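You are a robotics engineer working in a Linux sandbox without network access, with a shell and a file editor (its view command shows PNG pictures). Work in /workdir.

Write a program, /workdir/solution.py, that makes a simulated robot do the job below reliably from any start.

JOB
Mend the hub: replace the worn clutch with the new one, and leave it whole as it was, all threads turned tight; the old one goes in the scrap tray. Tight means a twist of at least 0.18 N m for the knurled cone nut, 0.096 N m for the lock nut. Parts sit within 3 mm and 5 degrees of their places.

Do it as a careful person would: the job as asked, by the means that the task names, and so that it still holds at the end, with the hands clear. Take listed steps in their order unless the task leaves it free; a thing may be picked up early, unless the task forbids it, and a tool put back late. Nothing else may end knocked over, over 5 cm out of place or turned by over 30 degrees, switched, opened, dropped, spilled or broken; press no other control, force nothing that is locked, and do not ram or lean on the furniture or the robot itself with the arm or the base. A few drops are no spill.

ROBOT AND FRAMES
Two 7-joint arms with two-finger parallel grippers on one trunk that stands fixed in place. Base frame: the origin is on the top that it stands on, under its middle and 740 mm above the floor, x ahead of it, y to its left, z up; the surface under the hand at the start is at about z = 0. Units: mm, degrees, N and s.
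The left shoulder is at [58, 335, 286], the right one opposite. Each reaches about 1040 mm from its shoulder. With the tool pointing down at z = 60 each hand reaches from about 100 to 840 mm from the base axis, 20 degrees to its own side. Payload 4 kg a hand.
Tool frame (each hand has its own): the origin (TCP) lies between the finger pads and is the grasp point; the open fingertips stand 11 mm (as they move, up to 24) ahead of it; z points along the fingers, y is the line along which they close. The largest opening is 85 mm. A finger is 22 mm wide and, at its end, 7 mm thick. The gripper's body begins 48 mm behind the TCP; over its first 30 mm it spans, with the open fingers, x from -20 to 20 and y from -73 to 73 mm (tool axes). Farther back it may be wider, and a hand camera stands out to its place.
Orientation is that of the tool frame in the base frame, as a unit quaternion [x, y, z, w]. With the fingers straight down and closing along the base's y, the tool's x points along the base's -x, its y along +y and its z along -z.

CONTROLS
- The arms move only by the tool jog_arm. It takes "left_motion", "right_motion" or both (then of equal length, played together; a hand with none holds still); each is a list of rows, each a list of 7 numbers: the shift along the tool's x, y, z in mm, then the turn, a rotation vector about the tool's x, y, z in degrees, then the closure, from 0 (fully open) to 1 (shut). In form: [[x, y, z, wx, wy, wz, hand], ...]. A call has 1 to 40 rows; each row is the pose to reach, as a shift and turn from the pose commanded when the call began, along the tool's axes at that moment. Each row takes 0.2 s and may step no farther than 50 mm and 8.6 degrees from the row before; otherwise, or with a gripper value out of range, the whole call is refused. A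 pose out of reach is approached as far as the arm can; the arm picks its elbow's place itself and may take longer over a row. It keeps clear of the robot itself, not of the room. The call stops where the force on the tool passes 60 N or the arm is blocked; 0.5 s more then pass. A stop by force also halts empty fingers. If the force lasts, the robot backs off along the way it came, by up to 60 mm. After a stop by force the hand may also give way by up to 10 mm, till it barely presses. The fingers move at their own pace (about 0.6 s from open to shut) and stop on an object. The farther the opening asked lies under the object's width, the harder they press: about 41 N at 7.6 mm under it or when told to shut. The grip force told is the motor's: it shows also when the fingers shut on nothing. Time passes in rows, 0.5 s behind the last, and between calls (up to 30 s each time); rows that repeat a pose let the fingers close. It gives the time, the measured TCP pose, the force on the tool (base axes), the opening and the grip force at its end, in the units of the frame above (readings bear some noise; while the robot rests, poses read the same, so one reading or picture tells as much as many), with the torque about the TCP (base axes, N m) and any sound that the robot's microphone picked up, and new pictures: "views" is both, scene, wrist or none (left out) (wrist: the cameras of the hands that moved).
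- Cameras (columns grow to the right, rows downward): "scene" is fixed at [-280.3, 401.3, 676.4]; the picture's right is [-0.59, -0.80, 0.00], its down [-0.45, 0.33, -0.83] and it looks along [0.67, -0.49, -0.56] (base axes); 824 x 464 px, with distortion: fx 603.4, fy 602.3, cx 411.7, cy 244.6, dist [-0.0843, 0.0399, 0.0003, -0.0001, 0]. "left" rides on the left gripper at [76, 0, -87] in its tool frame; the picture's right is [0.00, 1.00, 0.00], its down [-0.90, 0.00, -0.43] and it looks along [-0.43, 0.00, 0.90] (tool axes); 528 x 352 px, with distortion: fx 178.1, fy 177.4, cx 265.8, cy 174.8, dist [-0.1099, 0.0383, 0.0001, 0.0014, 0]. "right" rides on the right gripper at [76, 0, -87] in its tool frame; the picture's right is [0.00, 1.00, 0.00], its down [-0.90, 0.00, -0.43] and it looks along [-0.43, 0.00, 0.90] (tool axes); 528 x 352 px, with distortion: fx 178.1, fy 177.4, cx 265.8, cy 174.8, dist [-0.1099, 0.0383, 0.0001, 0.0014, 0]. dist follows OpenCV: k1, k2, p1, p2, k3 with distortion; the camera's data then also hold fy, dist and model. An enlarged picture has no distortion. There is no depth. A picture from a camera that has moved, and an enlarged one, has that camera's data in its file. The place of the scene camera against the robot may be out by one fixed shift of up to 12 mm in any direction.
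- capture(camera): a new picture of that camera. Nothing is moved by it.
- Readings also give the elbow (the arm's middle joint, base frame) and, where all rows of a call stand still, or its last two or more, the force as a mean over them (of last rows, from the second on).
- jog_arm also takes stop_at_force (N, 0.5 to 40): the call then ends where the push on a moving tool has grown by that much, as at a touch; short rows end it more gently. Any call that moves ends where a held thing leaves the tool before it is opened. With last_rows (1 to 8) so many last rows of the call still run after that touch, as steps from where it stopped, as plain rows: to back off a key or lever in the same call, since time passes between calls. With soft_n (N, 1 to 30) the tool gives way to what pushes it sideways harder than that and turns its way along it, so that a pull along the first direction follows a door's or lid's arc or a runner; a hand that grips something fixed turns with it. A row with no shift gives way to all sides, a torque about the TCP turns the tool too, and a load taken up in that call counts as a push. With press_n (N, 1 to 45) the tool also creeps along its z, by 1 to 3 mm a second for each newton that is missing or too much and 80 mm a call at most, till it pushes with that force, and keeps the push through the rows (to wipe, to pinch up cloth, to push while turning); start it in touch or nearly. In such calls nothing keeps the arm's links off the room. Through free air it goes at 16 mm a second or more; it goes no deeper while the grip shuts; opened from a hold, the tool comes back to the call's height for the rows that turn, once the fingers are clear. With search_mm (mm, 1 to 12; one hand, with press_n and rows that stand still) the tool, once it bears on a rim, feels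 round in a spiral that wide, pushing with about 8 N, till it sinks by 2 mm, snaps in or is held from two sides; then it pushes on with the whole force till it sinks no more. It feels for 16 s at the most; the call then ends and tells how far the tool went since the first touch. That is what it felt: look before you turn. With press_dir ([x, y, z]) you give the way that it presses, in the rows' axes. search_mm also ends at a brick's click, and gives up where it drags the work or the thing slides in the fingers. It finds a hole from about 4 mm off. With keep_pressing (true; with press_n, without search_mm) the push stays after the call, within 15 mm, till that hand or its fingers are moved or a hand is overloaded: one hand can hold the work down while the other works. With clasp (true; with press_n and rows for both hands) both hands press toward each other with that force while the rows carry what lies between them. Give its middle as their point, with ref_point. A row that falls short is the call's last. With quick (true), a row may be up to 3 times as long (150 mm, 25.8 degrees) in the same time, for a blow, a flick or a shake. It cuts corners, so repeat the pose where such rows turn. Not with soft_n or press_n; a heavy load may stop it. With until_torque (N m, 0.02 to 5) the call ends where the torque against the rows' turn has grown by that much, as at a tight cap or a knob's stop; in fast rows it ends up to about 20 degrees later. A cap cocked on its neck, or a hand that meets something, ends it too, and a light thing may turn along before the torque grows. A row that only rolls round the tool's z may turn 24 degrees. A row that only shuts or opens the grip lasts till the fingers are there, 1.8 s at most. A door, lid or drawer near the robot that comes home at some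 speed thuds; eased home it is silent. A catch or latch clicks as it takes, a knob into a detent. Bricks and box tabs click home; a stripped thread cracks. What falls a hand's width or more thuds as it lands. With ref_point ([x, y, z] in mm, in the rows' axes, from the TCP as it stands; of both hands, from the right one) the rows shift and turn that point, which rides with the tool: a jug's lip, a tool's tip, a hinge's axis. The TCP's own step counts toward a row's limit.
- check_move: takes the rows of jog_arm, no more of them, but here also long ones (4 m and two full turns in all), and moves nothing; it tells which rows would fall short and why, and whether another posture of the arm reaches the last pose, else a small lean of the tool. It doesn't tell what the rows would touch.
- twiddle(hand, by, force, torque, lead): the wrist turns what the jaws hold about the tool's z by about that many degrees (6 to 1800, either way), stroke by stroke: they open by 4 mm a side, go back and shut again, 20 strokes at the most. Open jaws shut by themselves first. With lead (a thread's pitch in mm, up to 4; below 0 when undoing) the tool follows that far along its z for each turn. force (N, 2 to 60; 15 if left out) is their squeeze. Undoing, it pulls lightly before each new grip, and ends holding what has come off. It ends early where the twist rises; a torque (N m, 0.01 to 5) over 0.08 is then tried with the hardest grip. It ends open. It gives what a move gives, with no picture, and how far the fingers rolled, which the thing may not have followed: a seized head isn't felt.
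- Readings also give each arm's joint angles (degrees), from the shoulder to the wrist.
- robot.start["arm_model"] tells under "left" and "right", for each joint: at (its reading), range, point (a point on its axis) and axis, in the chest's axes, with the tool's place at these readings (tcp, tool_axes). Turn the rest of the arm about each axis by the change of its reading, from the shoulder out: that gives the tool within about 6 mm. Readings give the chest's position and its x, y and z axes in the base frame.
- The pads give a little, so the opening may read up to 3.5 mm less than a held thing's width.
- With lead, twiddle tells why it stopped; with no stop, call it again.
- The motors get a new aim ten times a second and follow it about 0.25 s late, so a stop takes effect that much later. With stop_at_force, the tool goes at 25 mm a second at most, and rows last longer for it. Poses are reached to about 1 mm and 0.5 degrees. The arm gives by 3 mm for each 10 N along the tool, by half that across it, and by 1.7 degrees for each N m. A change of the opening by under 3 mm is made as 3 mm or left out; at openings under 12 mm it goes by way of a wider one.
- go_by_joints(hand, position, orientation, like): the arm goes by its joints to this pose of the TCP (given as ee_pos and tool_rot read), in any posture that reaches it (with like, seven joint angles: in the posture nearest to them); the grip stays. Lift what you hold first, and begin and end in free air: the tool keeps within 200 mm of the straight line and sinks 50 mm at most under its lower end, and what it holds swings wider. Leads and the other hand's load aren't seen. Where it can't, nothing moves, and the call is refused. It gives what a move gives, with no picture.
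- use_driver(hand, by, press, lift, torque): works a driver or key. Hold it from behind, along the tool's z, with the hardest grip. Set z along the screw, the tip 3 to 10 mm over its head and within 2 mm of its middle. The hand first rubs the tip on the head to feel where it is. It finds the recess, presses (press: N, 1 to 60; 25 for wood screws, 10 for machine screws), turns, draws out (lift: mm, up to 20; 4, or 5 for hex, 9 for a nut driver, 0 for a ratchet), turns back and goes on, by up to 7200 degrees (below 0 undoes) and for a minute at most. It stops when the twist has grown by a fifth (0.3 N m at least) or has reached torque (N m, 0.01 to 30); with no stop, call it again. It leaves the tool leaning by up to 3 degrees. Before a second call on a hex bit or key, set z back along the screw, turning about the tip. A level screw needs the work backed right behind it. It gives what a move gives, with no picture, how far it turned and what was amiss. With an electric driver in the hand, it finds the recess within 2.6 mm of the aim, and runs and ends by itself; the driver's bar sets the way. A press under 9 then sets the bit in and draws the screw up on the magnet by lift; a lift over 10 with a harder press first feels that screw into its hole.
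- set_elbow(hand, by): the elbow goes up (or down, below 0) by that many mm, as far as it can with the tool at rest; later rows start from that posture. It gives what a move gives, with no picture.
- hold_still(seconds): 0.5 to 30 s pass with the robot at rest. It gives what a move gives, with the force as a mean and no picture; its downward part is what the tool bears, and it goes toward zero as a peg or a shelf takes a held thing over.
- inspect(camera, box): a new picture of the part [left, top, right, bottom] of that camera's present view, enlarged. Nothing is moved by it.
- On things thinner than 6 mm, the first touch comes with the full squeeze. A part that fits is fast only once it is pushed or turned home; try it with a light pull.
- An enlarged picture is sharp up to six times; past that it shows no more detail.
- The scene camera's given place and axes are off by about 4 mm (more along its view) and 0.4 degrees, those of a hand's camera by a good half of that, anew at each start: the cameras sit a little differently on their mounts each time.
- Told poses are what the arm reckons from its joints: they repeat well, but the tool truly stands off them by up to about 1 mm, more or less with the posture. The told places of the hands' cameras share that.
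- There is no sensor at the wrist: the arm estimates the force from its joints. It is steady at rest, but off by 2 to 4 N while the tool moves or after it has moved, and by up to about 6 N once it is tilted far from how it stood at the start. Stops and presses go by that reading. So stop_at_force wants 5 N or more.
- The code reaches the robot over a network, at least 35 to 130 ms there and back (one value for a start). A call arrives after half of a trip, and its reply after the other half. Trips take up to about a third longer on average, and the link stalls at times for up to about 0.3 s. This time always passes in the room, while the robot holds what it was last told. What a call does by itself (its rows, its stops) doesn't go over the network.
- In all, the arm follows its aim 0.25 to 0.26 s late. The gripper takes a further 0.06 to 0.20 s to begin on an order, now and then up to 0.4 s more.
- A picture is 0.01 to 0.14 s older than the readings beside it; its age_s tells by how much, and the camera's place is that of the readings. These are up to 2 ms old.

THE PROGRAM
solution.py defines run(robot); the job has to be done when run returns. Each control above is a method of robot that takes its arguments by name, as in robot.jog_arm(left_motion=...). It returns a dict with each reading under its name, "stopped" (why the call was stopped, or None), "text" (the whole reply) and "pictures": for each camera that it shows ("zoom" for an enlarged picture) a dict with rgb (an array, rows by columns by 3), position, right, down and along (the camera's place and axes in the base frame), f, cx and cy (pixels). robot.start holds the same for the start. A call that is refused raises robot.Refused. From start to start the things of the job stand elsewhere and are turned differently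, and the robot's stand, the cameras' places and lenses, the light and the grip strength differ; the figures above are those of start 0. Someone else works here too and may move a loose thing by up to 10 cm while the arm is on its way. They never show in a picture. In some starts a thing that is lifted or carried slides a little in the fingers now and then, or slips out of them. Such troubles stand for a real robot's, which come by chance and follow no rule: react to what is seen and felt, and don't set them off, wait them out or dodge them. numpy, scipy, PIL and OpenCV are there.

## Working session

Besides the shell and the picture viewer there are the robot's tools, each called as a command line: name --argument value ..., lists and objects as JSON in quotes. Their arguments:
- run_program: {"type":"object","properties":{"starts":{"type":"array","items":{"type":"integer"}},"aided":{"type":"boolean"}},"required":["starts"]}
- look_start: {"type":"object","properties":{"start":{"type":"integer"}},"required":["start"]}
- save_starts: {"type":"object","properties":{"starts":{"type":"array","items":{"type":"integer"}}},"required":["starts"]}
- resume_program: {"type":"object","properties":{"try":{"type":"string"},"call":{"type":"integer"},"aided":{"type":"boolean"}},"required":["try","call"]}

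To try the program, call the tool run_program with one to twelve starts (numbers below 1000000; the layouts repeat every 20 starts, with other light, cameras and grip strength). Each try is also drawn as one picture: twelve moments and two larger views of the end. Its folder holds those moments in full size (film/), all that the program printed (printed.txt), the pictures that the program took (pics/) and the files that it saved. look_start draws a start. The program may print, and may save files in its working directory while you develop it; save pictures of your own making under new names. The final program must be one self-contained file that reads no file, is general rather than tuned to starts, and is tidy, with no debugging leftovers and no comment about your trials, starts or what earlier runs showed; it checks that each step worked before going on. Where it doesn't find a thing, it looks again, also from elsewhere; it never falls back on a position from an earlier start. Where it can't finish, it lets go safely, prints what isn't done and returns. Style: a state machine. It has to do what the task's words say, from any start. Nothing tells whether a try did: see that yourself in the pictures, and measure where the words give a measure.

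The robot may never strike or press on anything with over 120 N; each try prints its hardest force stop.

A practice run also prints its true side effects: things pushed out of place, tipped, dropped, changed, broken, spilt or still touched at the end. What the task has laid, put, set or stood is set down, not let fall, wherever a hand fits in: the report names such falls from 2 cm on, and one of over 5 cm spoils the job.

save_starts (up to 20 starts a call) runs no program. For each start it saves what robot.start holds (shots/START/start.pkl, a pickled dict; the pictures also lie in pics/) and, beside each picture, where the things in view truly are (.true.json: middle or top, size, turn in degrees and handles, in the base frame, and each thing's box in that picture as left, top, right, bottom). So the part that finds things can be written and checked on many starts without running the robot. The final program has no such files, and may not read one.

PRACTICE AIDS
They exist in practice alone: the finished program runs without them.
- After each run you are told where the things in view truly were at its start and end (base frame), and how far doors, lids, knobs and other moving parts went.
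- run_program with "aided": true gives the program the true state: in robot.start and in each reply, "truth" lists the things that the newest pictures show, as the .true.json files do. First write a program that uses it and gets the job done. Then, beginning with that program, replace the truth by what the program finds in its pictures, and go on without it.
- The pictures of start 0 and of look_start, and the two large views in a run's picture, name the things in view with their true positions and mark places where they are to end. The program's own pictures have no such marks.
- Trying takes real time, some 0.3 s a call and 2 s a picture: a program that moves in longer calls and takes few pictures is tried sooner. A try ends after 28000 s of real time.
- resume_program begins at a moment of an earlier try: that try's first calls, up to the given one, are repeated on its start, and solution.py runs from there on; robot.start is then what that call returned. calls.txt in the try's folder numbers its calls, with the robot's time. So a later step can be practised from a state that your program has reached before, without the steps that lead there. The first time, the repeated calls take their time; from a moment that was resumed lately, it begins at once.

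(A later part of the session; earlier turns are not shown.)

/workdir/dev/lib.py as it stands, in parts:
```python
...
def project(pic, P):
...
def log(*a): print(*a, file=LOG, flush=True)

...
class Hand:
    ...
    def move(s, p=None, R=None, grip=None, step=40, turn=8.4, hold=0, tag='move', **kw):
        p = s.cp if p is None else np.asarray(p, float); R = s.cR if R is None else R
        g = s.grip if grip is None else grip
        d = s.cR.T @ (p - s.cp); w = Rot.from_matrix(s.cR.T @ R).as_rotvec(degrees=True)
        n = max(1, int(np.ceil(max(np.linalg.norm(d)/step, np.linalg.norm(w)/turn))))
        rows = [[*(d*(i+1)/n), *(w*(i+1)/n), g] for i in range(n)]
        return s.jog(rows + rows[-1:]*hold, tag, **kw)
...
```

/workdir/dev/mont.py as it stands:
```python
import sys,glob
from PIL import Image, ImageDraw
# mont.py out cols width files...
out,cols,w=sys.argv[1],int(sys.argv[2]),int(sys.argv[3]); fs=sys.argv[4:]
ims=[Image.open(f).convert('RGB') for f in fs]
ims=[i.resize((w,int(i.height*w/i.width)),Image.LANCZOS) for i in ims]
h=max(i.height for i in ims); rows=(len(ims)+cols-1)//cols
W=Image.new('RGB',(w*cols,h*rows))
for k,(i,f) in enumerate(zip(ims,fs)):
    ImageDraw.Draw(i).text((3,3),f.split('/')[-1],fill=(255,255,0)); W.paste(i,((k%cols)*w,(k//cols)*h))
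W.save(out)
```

```bash
cd /workdir
for s in 4 7 13 15 17 19 12 5; do sed -n '7p' runs/011_start$s/log.txt | cut -c1-60; done; ls runs/011_start4/pics/*.png | xargs -n1 basename | tr '\n' ' '; python3 dev/mont.py pics/a.png 4 480 $(for s in 4 13 17; do ls runs/011_start$s/pics/*.png | sed -n '4,11p'; done)
```

```text
move: t=14.8 p=[329.3, 121.4, 428.2] yaw=179.9 F=[-1.9, -2.0
move: t=11.9 p=[329.1, 122.1, 429.1] yaw=180.0 F=[0.3, -1.3,
move: t=12.8 p=[329.7, 124.3, 428.8] yaw=-179.8 F=[-2.0, 1.8
move: t=14.2 p=[329.7, 121.9, 429.6] yaw=179.9 F=[-0.7, -0.7
move: t=14.0 p=[329.2, 122.6, 429.2] yaw=-179.9 F=[-2.5, 0.3
move: t=14.7 p=[329.2, 123.1, 428.6] yaw=-180.0 F=[-1.3, -1.
move: t=14.7 p=[329.2, 122.0, 428.8] yaw=179.9 F=[2.5, -1.7,
move: t=13.3 p=[329.0, 122.4, 428.4] yaw=179.9 F=[-0.5, -0.2
000_left.png 000_right.png 000_scene.png 003_left.png 006_left.png 009_right.png 012_right.png 014_right.png 017_right.png 018_scene.png 020_right.png 022_right.png 023_zoom.png 027_right.png 028_zoom.png 032_right.png 033_zoom.png 
```

View /workdir/pics/a.png

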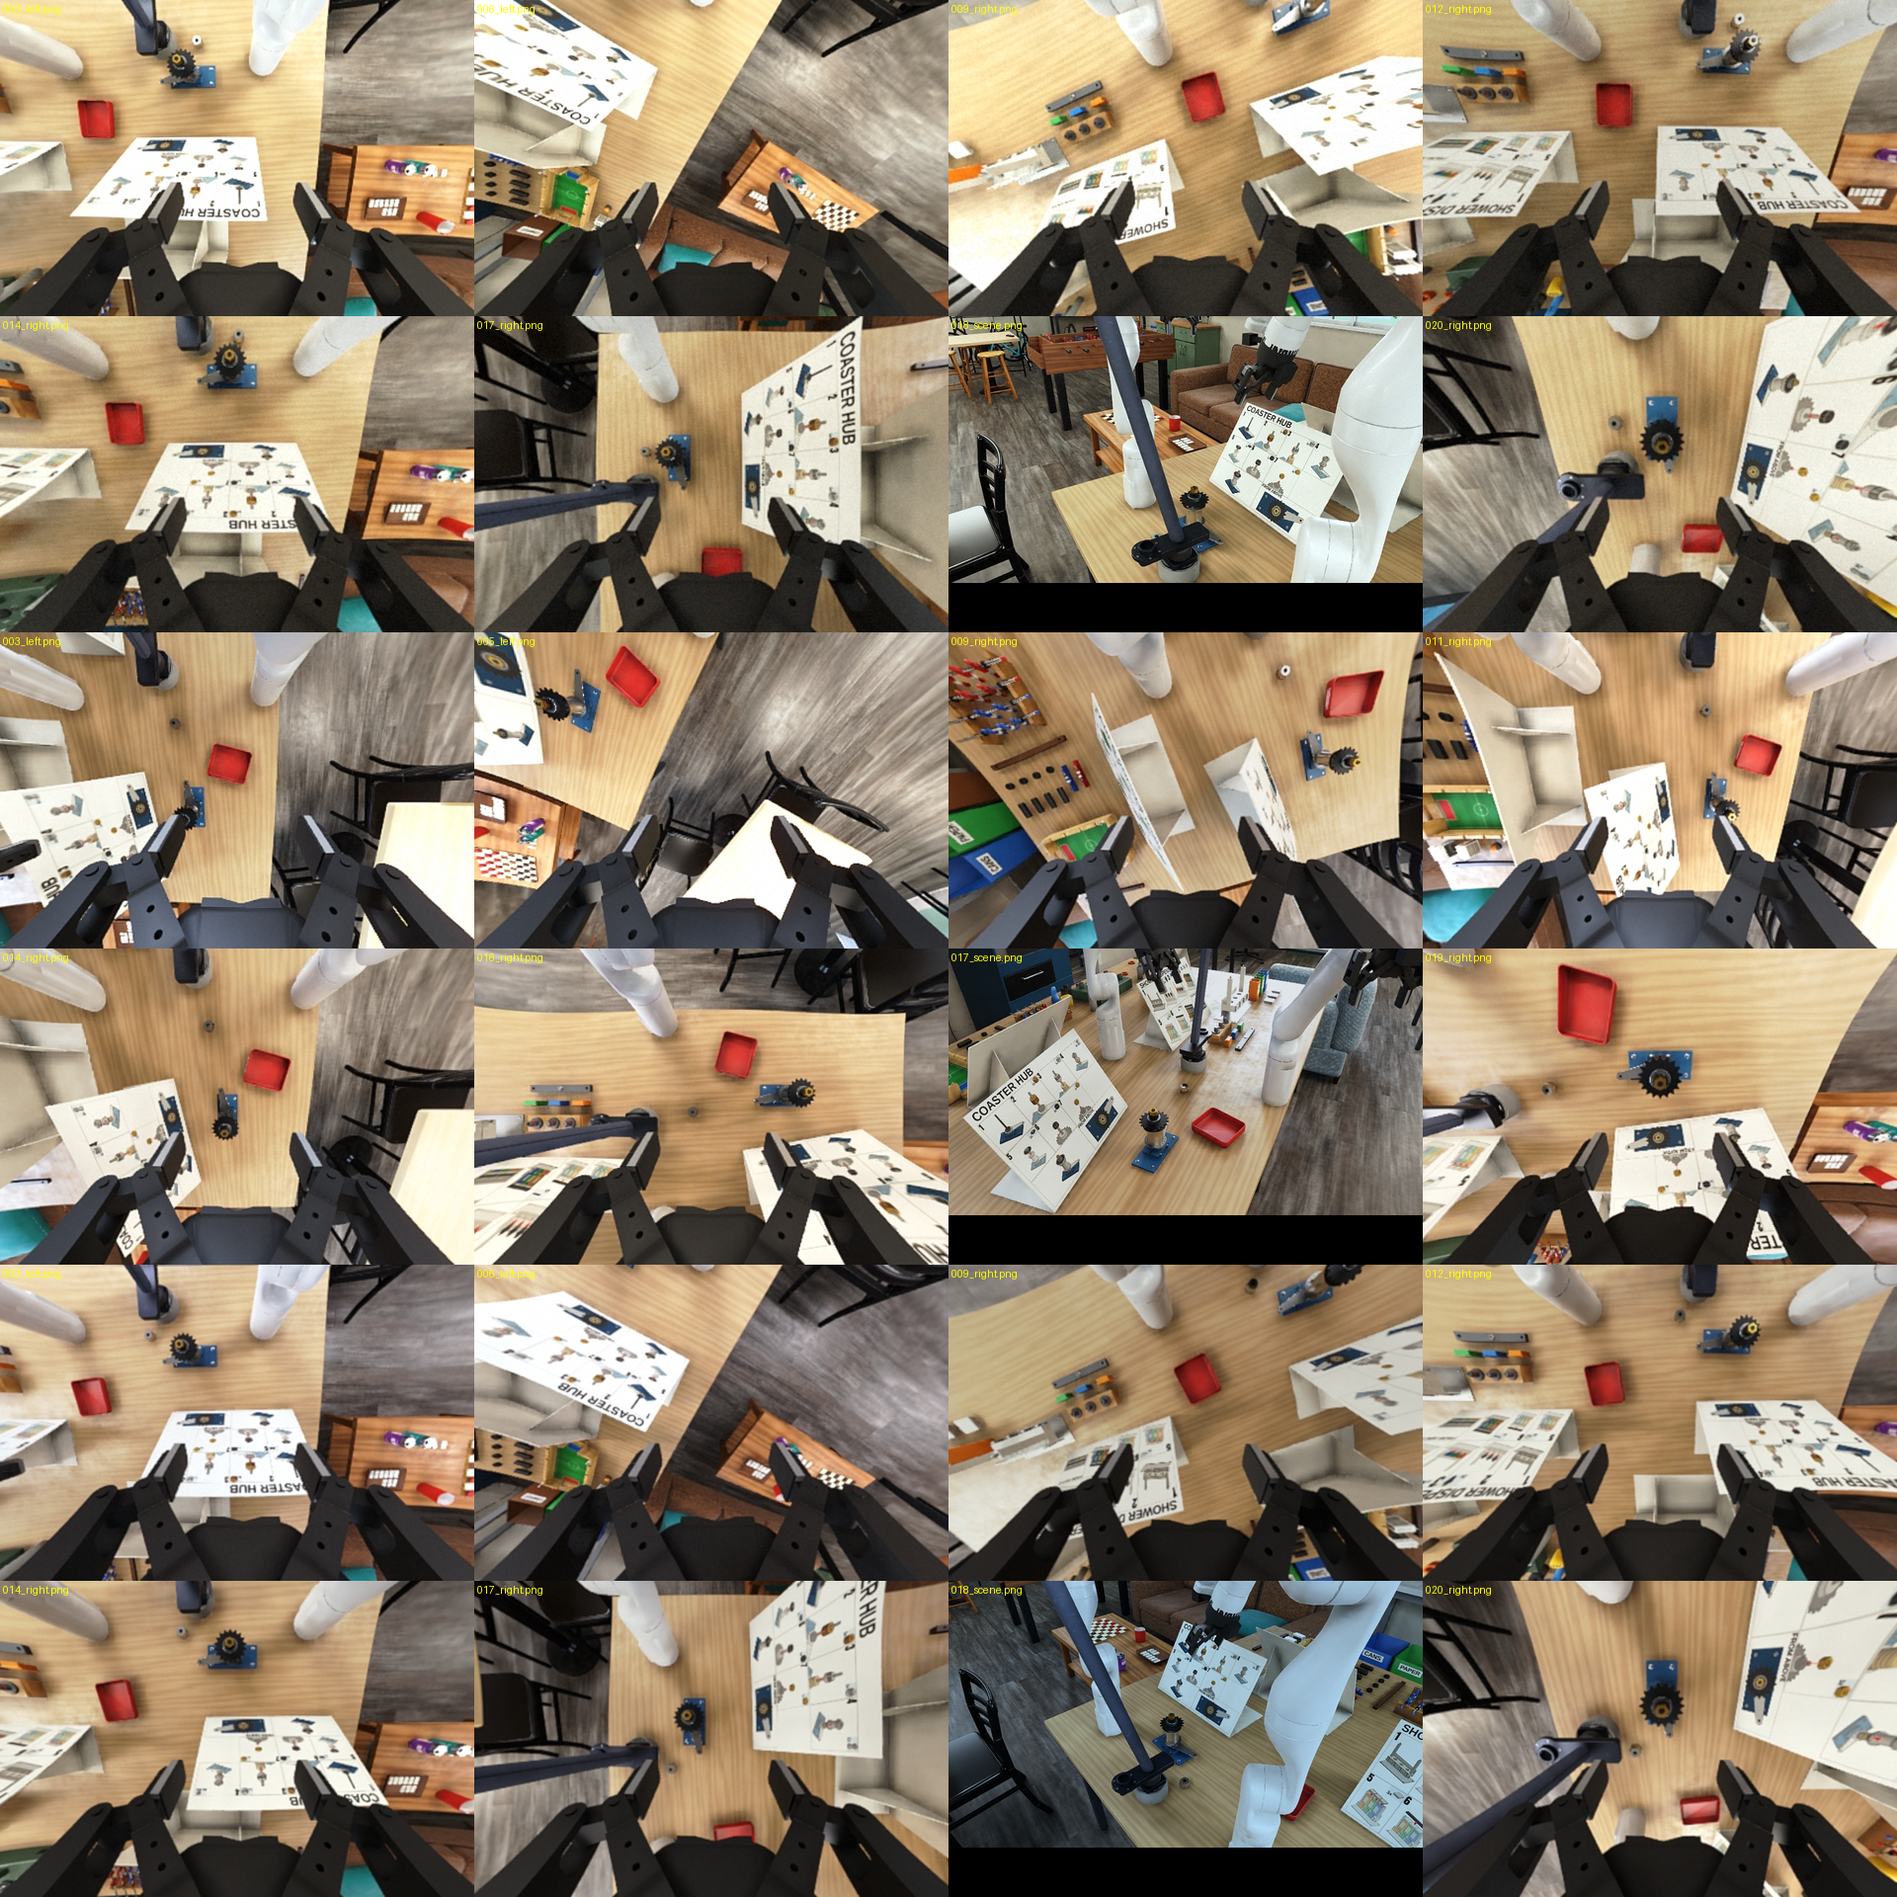

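```bash
cd /workdir; cat > dev/kin.py <<'EOF'
import numpy as np, pickle
from scipy.spatial.transform import Rotation as Rot
np.set_printoptions(precision=1, suppress=True, linewidth=160)
def fk(m, q, chest=np.array([0,0,285.8])):
    R=np.eye(3); t=np.zeros(3); pts=[]; ax=[]
    for i in range(7):
        p=np.array(m['point'][i]); a=np.array(m['axis'][i]); a=a/np.linalg.norm(a)
        pts.append(R@p+t+chest); ax.append(R@a)
        Ri=Rot.from_rotvec(a*np.radians(q[i]-m['at'][i])).as_matrix()
        t=t+R@(p-Ri@p); R=R@Ri
    return R@np.array(m['tcp'])+t+chest, R@np.array(m['tool_axes']).T, np.array(pts), np.array(ax)
if __name__=='__main__':
    s=pickle.load(open('shots/6/start.pkl','rb')); m=s['arm_model']['right']
    for q in ([112.6,43.8,71.9,98.2,-43.8,71.6,-90.1],[29.1,58.7,-86.2,95.1,59.0,83.8,118.8],[47.8,32.7,-34.7,96.3,21.3,57.6,90.1]):
        p,R,pts,ax=fk(m,q); print(p,R[:,0],R[:,2],'elbow',pts[3],'wrist',pts[5])
    for q in ([0,0,0,0,0,0,0],[0,30,0,90,0,60,0]):
        for h in ('left','right'):
            p,R,pts,ax=fk(s['arm_model'][h],q); print(h,q,p,R[:,0],R[:,2],pts[1],pts[3],pts[5])
    p,R,pts,ax=fk(s['arm_model']['left'],[-76.6,29.9,-89.3,74.1,30.7,103.3,175.3]); print('left',p,pts[3])
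    import cv2
    N=[];D=[]
    for st,a,b in ((4,(397,385),(283,0)),(0,(550,430),(824,50)),(13,(428,165),(442,0)),(11,(520,345),(700,135)),(17,(346,322),(178,0)),(16,(322,383),(20,20))):
        c=pickle.load(open(f'shots/{st}/start.pkl','rb'))['pictures']['scene']
        K=np.array([[c['f'],0,c['cx']],[0,c['fy'],c['cy']],[0,0,1]])
        u=cv2.undistortPoints(np.array([[a],[b]],float),K,c['dist'])[:,0]
        r=[c['along']+x*c['right']+y*c['down'] for x,y in u]; n=np.cross(*r); n/=np.linalg.norm(n); N.append(n); D.append(n@c['position'])
    N=np.array(N);D=np.array(D)
    for z in (130,400,700):
        x,res,*_=np.linalg.lstsq(N[:,:2],D-N[:,2]*z,rcond=None); print('mast',z,x,res)
    c=pickle.load(open('shots/4/start.pkl','rb'))['pictures']['scene']
    c2=pickle.load(open('shots/0/start.pkl','rb'))['pictures']['scene']
    import sys; sys.path.insert(0,'dev')
    exec(open('dev/lib.py').read().split('LOG =')[0])
    im=[]
    for st,box in ((4,(300,330,480,464)),(0,(470,350,650,464)),(9,(240,360,400,464)),(13,(370,120,490,230))):
        c=pickle.load(open(f'shots/{st}/start.pkl','rb'))['pictures']['scene']; I=cv2.resize(c['rgb'][box[1]:box[3],box[0]:box[2],::-1],None,fx=3,fy=3)
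        for z in (0,130):
            P=[[x,y,z] for x,y in ((-85,-25),(65,-25),(65,25),(-85,25))] if z else [[40*np.cos(a),40*np.sin(a),0] for a in np.arange(0,6.3,.3)]
            cv2.polylines(I,[((project(c,P)-box[:2])*3).astype(int)],True,(0,255,255))
        o=np.zeros((402,540,3),'u1'); o[:I.shape[0],:I.shape[1]]=I; im.append(o)
    cv2.imwrite('pics/a.png',np.vstack([np.hstack(im[:2]),np.hstack(im[2:])]))
EOF
python3 dev/kin.py
```

```text
[210.2  99.3 172.3] [ 0.5 -0.9  0. ] [ 0. -0. -1.] elbow [-44.5 -53.2 585.3] wrist [210.   99.7 481.8]
[209.2 100.  173.5] [-0.5 -0.9 -0. ] [-0.  0. -1.] elbow [ 376.8 -166.7  509.9] wrist [210.1  98.6 483. ]
[210.   99.6 166.5] [-1.  0.  0.] [-0.  0. -1.] elbow [ 215.5 -168.2  641.8] wrist [210.3  98.9 476. ]
left [0, 0, 0, 0, 0, 0, 0] [  60.3  328.6 1330.5] [-1.  0.  0.] [ 0. -0.  1.] [ 60.  335.4 285.8] [ 60.1 335.4 706.6] [  60.2  328.9 1021. ]
right [0, 0, 0, 0, 0, 0, 0] [  60.  -328.6 1330.5] [-1. -0. -0.] [-0. -0.  1.] [  60.  -335.4  285.8] [  60.1 -335.4  706.6] [  60.  -328.8 1021. ]
left [0, 30, 0, 90, 0, 60, 0] [542.5 328.6 183.5] [ 1. -0. -0.] [-0.  0. -1.] [ 60.  335.4 285.8] [270.5 335.4 650.2] [542.6 328.9 493. ]
right [0, 30, 0, 90, 0, 60, 0] [ 542.8 -328.6  183.5] [ 1. -0.  0.] [ 0. -0. -1.] [  60.  -335.4  285.8] [ 270.5 -335.4  650.2] [ 542.7 -328.8  493. ]
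left [400.1 499.7 420.3] [ 96.  531.4 653.8]
mast 130 [-9.   2.6] [372.]
mast 400 [-79.5  -9.8] [510.]
mast 700 [-157.9  -23.6] [743.6]
```

View /workdir/pics/a.png

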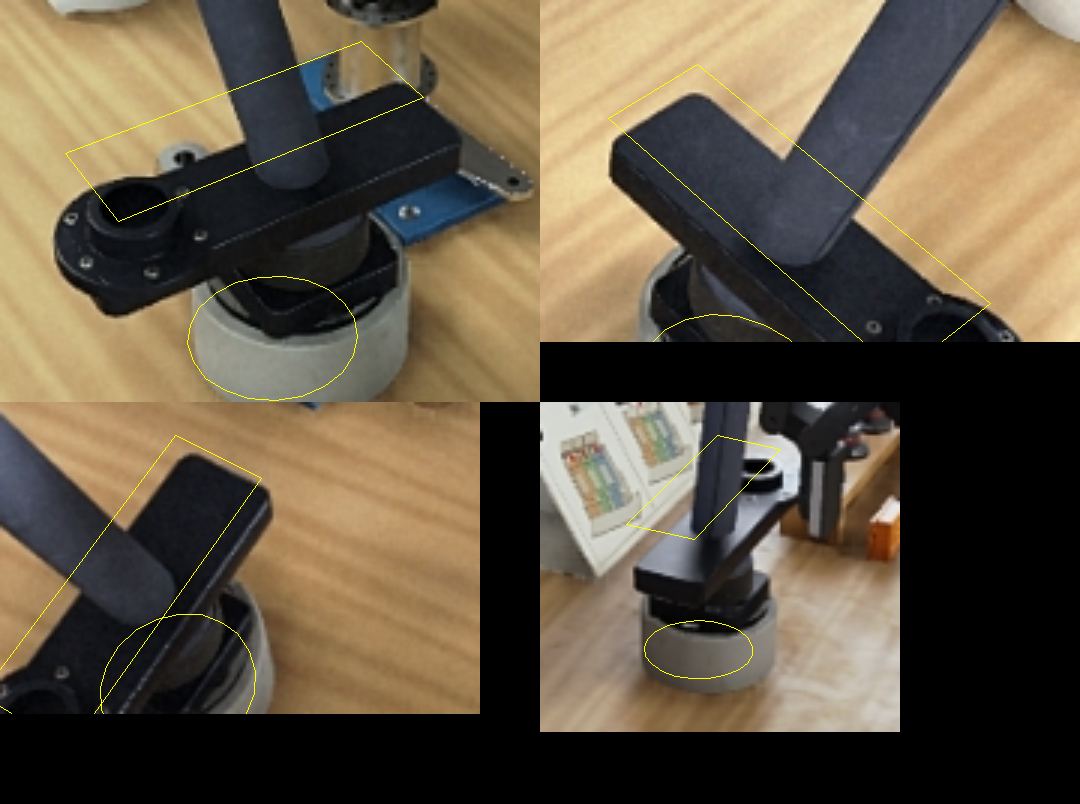

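```bash
cd /workdir
mkdir -p dev/src; cat > dev/src/00_head.py <<'EOF'
"""Mend the coaster hub: swap its worn clutch for the new one and scrap the old.

The job is a state machine (class Job). Lengths are in mm, angles in degrees, forces in N.
"""
from dataclasses import dataclass

import cv2
import numpy as np
from scipy import ndimage
from scipy.spatial.transform import Rotation

UP = np.array([0.0, 0.0, 1.0])


class Trouble(Exception):
    """A step can't be carried out."""


# ---------------------------------------------------------------- geometry

def wrap(angle, period=360.0):
    return (angle + period / 2) % period - period / 2


def heading(angle):
    return np.array([np.cos(np.radians(angle)), np.sin(np.radians(angle)), 0.0])


def bearing(vector):
    return np.degrees(np.arctan2(vector[1], vector[0]))


def turn(rotvec):
    return Rotation.from_rotvec(np.array(rotvec, float), degrees=True).as_matrix()


def rotvec_of(matrix):
    return Rotation.from_matrix(matrix).as_rotvec(degrees=True)


def at(xy, z):
    return np.array([xy[0], xy[1], z], float)


def distance(a, b):
    """The distance between two places as seen from above."""
    return float(np.hypot(a[0] - b[0], a[1] - b[1]))


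def pointing_down(yaw, lean=0.0):
    """Tool axes with the camera toward `yaw` and the wrist leaning away from it by `lean`."""
    return np.column_stack([heading(yaw), heading(yaw - 90), -UP]) @ turn([0, lean, 0])


def yaw_of(tool):
    return bearing(tool[:, 1]) + 90


@dataclass
class Pose:
    """A frame: its origin and its axes as columns."""
    pos: np.ndarray
    rot: np.ndarray

    def __mul__(self, inner):
        return Pose(self.pos + self.rot @ inner.pos, self.rot @ inner.rot)

    def inverse(self):
        return Pose(-self.rot.T @ self.pos, self.rot.T)

    def place(self, points):
        return self.pos + np.asarray(points, float) @ self.rot.T

    def shifted(self, shift):
        return Pose(self.pos + shift, self.rot)

    @property
    def tilt(self):
        return float(np.degrees(np.arccos(np.clip(self.rot[2, 2], -1, 1))))


def upright(xy, z=0.0, spin=0.0):
    return Pose(at(xy, z), turn([0, 0, spin]))


EOF
cat > dev/src/10_view.py <<'EOF'
# ---------------------------------------------------------------- pictures

class View:
    """A picture with its camera. `mount` corrects the told place of the camera."""

    def __init__(self, picture, mount=None):
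        self.rgb = np.asarray(picture["rgb"])
        self.size = np.array(self.rgb.shape[1::-1])
        self.focal = np.array([picture["f"], picture.get("fy", picture["f"])])
        self.centre = np.array([picture["cx"], picture["cy"]])
        self.dist = picture.get("dist")
        axes = np.column_stack([picture["right"], picture["down"], picture["along"]])
        self.told = Pose(np.array(picture["position"], float), Rotation.from_matrix(axes).as_matrix())
        self.pose = self.told if mount is None else self.told * mount

    def pixels(self, points):
        """Where points of the base frame show; far outside the picture if they don't."""
        local = (np.asarray(points, float) - self.pose.pos) @ self.pose.rot
        flat = local[..., :2] / np.maximum(local[..., 2:], 1.0)
        if self.dist is not None:
            k1, k2, p1, p2, k3 = self.dist
            flat = np.clip(flat, -4, 4)
            x, y = flat[..., 0], flat[..., 1]
            r2 = x * x + y * y
            gain = 1 + r2 * (k1 + r2 * (k2 + r2 * k3))
            flat = np.stack([x * gain + 2 * p1 * x * y + p2 * (r2 + 2 * x * x),
                             y * gain + 2 * p2 * x * y + p1 * (r2 + 2 * y * y)], -1)
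        return flat * self.focal + self.centre

    def shows(self, points, border=0):
        pixels = self.pixels(points)
        return np.all((pixels >= border) & (pixels <= self.size - 1 - border), axis=-1)

    def read(self, layer, points):
        """A layer of the picture where the points show; zero outside."""
        return sample(layer, self.pixels(points))


def sample(layer, pixels):
    grid = np.clip(pixels, -1e4, 1e4).astype(np.float32)
    grid = grid.reshape(grid.shape[0], -1, 2)
    values = cv2.remap(layer.astype(np.float32, copy=False), grid, None, cv2.INTER_LINEAR)
    return values.reshape(pixels.shape[:-1] + layer.shape[2:])


def disc(radius):
    reach = int(np.ceil(radius))
    return (np.hypot(*np.mgrid[-reach:reach + 1, -reach:reach + 1]) <= radius).astype(np.uint8)


class Colours:
    """A picture's pixels sorted by colour, judged against the wood of the table in it."""

    def __init__(self, view):
        rgb = cv2.GaussianBlur(view.rgb.astype(np.float32), (0, 0), 0.8) + 6
        red, green, blue = np.log(rgb).transpose(2, 0, 1)
        self.light = (red + green) / 2
        self.warmth = self.light - blue
        self.redness = red - green
        ground = np.stack(np.meshgrid(np.arange(80, 520, 8.0), np.arange(-400, 300, 8.0), [0.0]), -1)[:, :, 0]
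        seen = view.read(np.dstack([self.light, self.warmth, self.redness]), ground)[view.shows(ground)]
        woody = seen[(seen[:, 0] > 4.2) & (seen[:, 1] > 0.25) & (seen[:, 2] < 0.5)]
        light, warmth, redness = np.median(woody, axis=0) if len(woody) > 30 else (5.1, 0.5, 0.2)
        self.light = self.light - light
        self.warmth = self.warmth - warmth
        self.redness = self.redness - redness
        self.wood = ((self.warmth > -0.45 * warmth) & (self.warmth < 0.5) & (self.light > -0.75)
                     & (np.abs(self.redness - 0.3 * self.warmth) < 0.11))
        self.red = (self.redness > 0.45) & (self.warmth < 0.5)
        self.blue = (self.redness < -0.45) & (self.warmth < -0.7)
        self.black = self.light < -0.9
        self.brass = (self.warmth > 0.3) & (self.redness < 0.4)


EOF
cat > dev/data.py <<'EOF'
import glob, json, pickle, os, numpy as np, cv2
np.set_printoptions(precision=2, suppress=True, linewidth=170)
def src(*prefixes):
    g = {'__name__': 'sol'}
    import sys, types
    m = types.ModuleType('sol'); sys.modules['sol'] = m
    code = ''.join(open(f).read() for f in sorted(glob.glob('/workdir/dev/src/*.py')))
    open('/tmp/sol.py', 'w').write(code)
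    exec(compile(code, '/tmp/sol.py', 'exec'), m.__dict__)
    return m
def pic(f):
    c = {k: (np.array(v) if isinstance(v, list) else v) for k, v in json.load(open(f.replace('.png', '.json'))).items()}
    c['rgb'] = cv2.imread(f)[:, :, ::-1].copy(); return c
def truth0(start):
    d = {}
    for f in glob.glob(f'/workdir/shots/{start % 20}/pics/*.true.json'):
        for t in json.load(open(f))['things']:
            d[t['name']] = np.array(t.get('centre', t.get('top'))); d[t['name'] + ' yaw'] = t['yaw']
    return d
def mont(ims, cols, out='/workdir/pics/a.png', w=None):
    if w: ims = [cv2.resize(i, (w, int(i.shape[0]*w/i.shape[1])), interpolation=cv2.INTER_AREA) for i in ims]
    h = max(i.shape[0] for i in ims); w = max(i.shape[1] for i in ims)
    o = np.zeros((h*((len(ims)+cols-1)//cols), w*cols, 3), 'u1')
    for k, i in enumerate(ims): o[k//cols*h:k//cols*h+i.shape[0], k%cols*w:k%cols*w+i.shape[1]] = i
    cv2.imwrite(out, o[:, :, ::-1])
EOF
cat > dev/t_col.py <<'EOF'
from data import *
S = src(); ims = []
for st, idx in ((4, (3, 5, 8, 9)), (13, (3, 5, 7, 9)), (17, (5, 6, 8, 9)), (19, (3, 6, 8, 9)), (15, (3, 6, 8, 9))):
    fs = sorted(glob.glob(f'/workdir/runs/011_start{st}/pics/*.png'))
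    for i in idx:
        v = S.View(pic(fs[i])); c = S.Colours(v); o = v.rgb.copy()
        o[c.wood] = o[c.wood]*0.3 + np.array([0, 150, 0]); o[c.red] = (255, 0, 255); o[c.blue] = (0, 255, 255); o[c.brass & ~c.wood] = (255, 255, 0)
        ims.append(o)
mont(ims, 4, w=440)
EOF
python3 dev/t_col.py
```

```text
(no output)
```

View /workdir/pics/a.png

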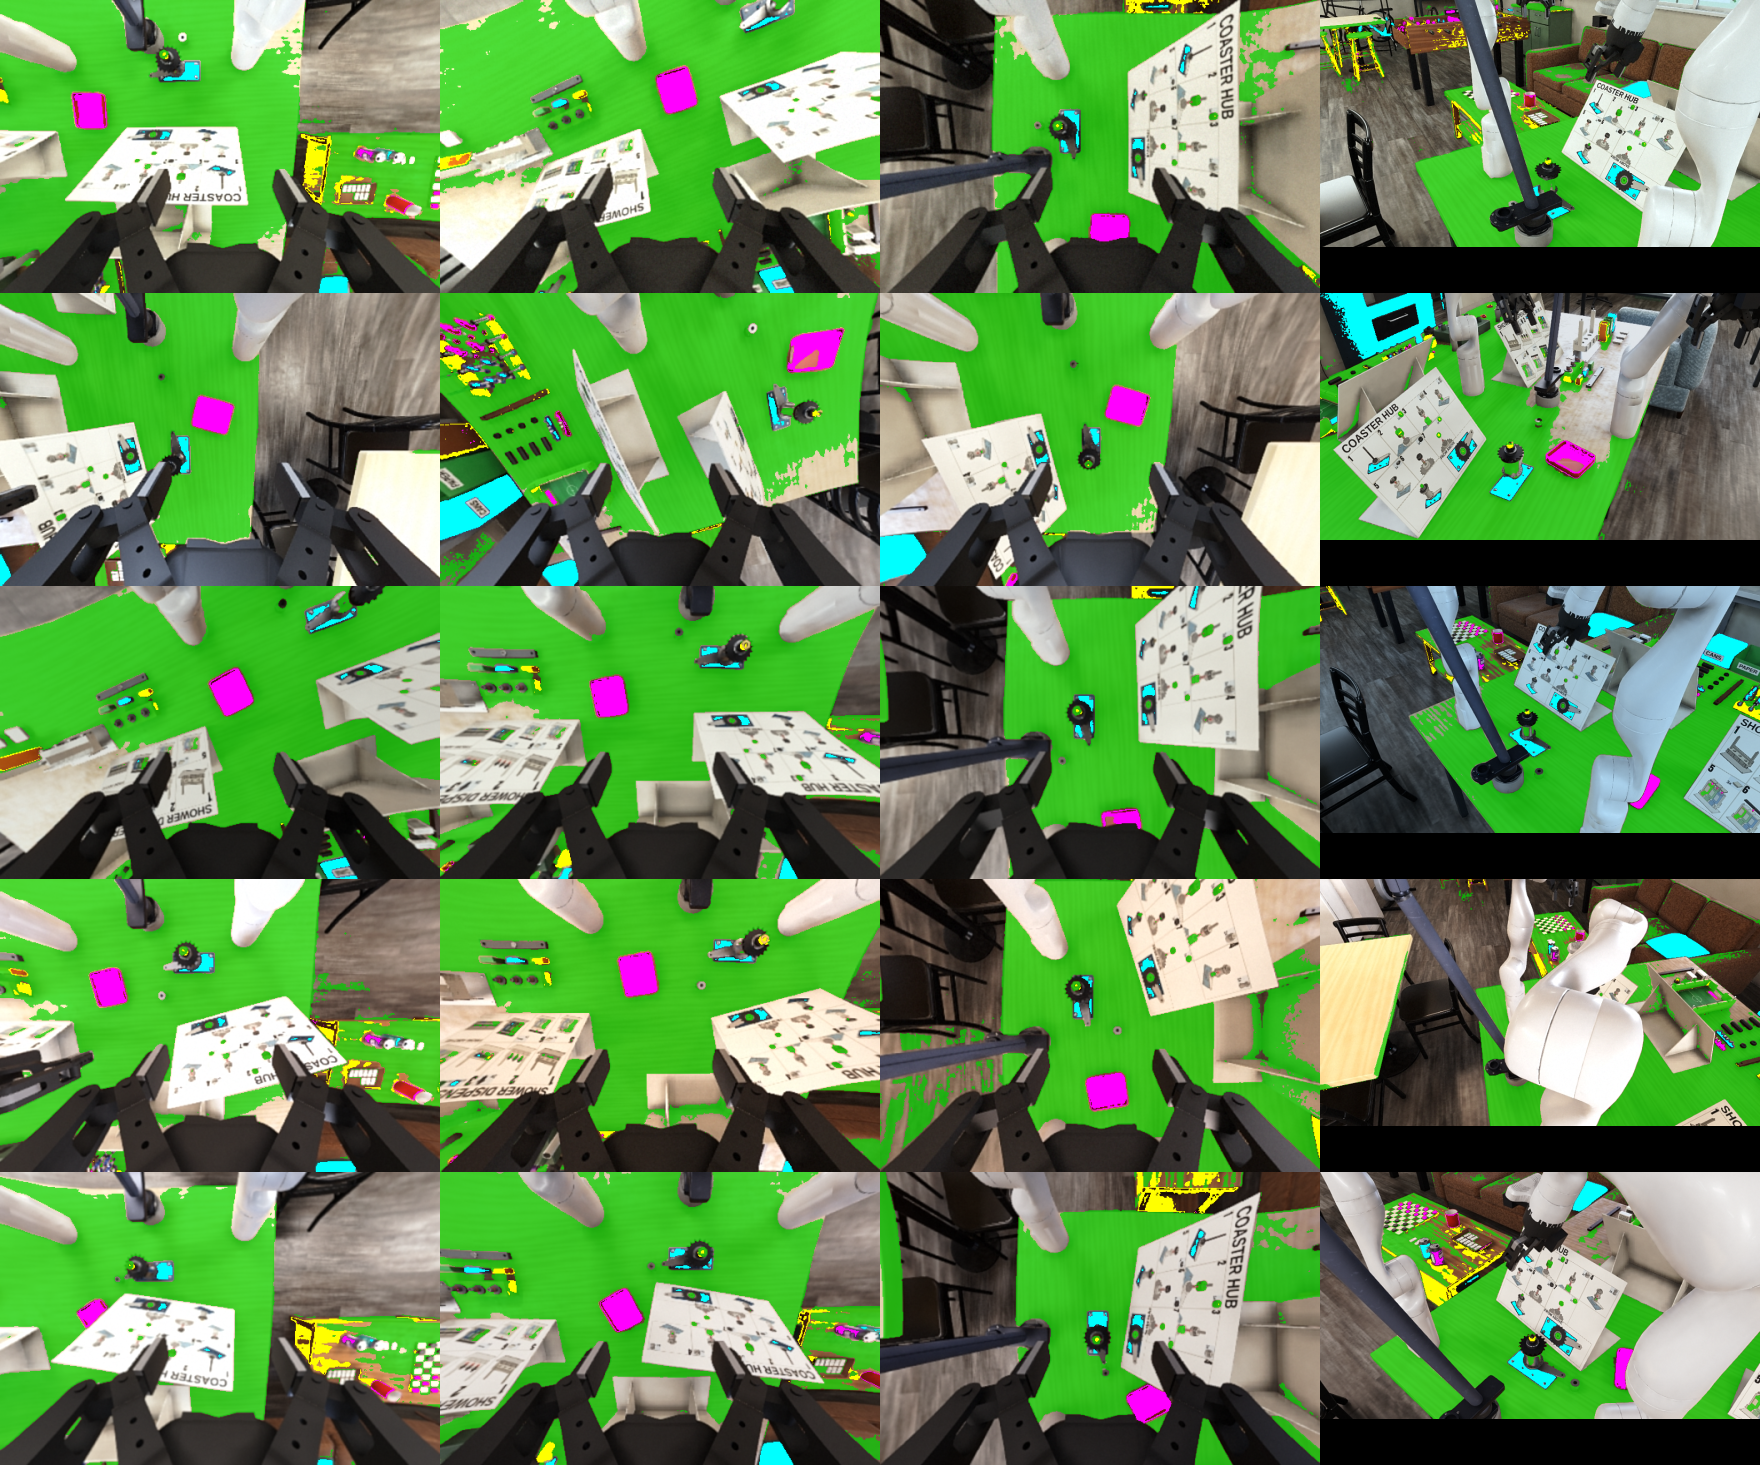

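```bash
cd /workdir; ls; ls dev dev/src runs | head -100
```

```text
dev
pics
runs
shots
solution.py
start0
dev:
data.py
e1.py
e2.py
e3.py
e4.py
e5.py
e6.py
e7.py
e8.py
e9.py
kin.py
lib.py
meas.py
mk.sh
mont.py
src
t_col.py

dev/src:
00_head.py
10_view.py

runs:
002_start6
003_start6
004_start6
005_start6
006_start6
007_start6
008_start6
009_start6
010_start0
010_start3
011_start12
011_start13
011_start15
011_start17
011_start19
011_start4
011_start5
011_start7
```

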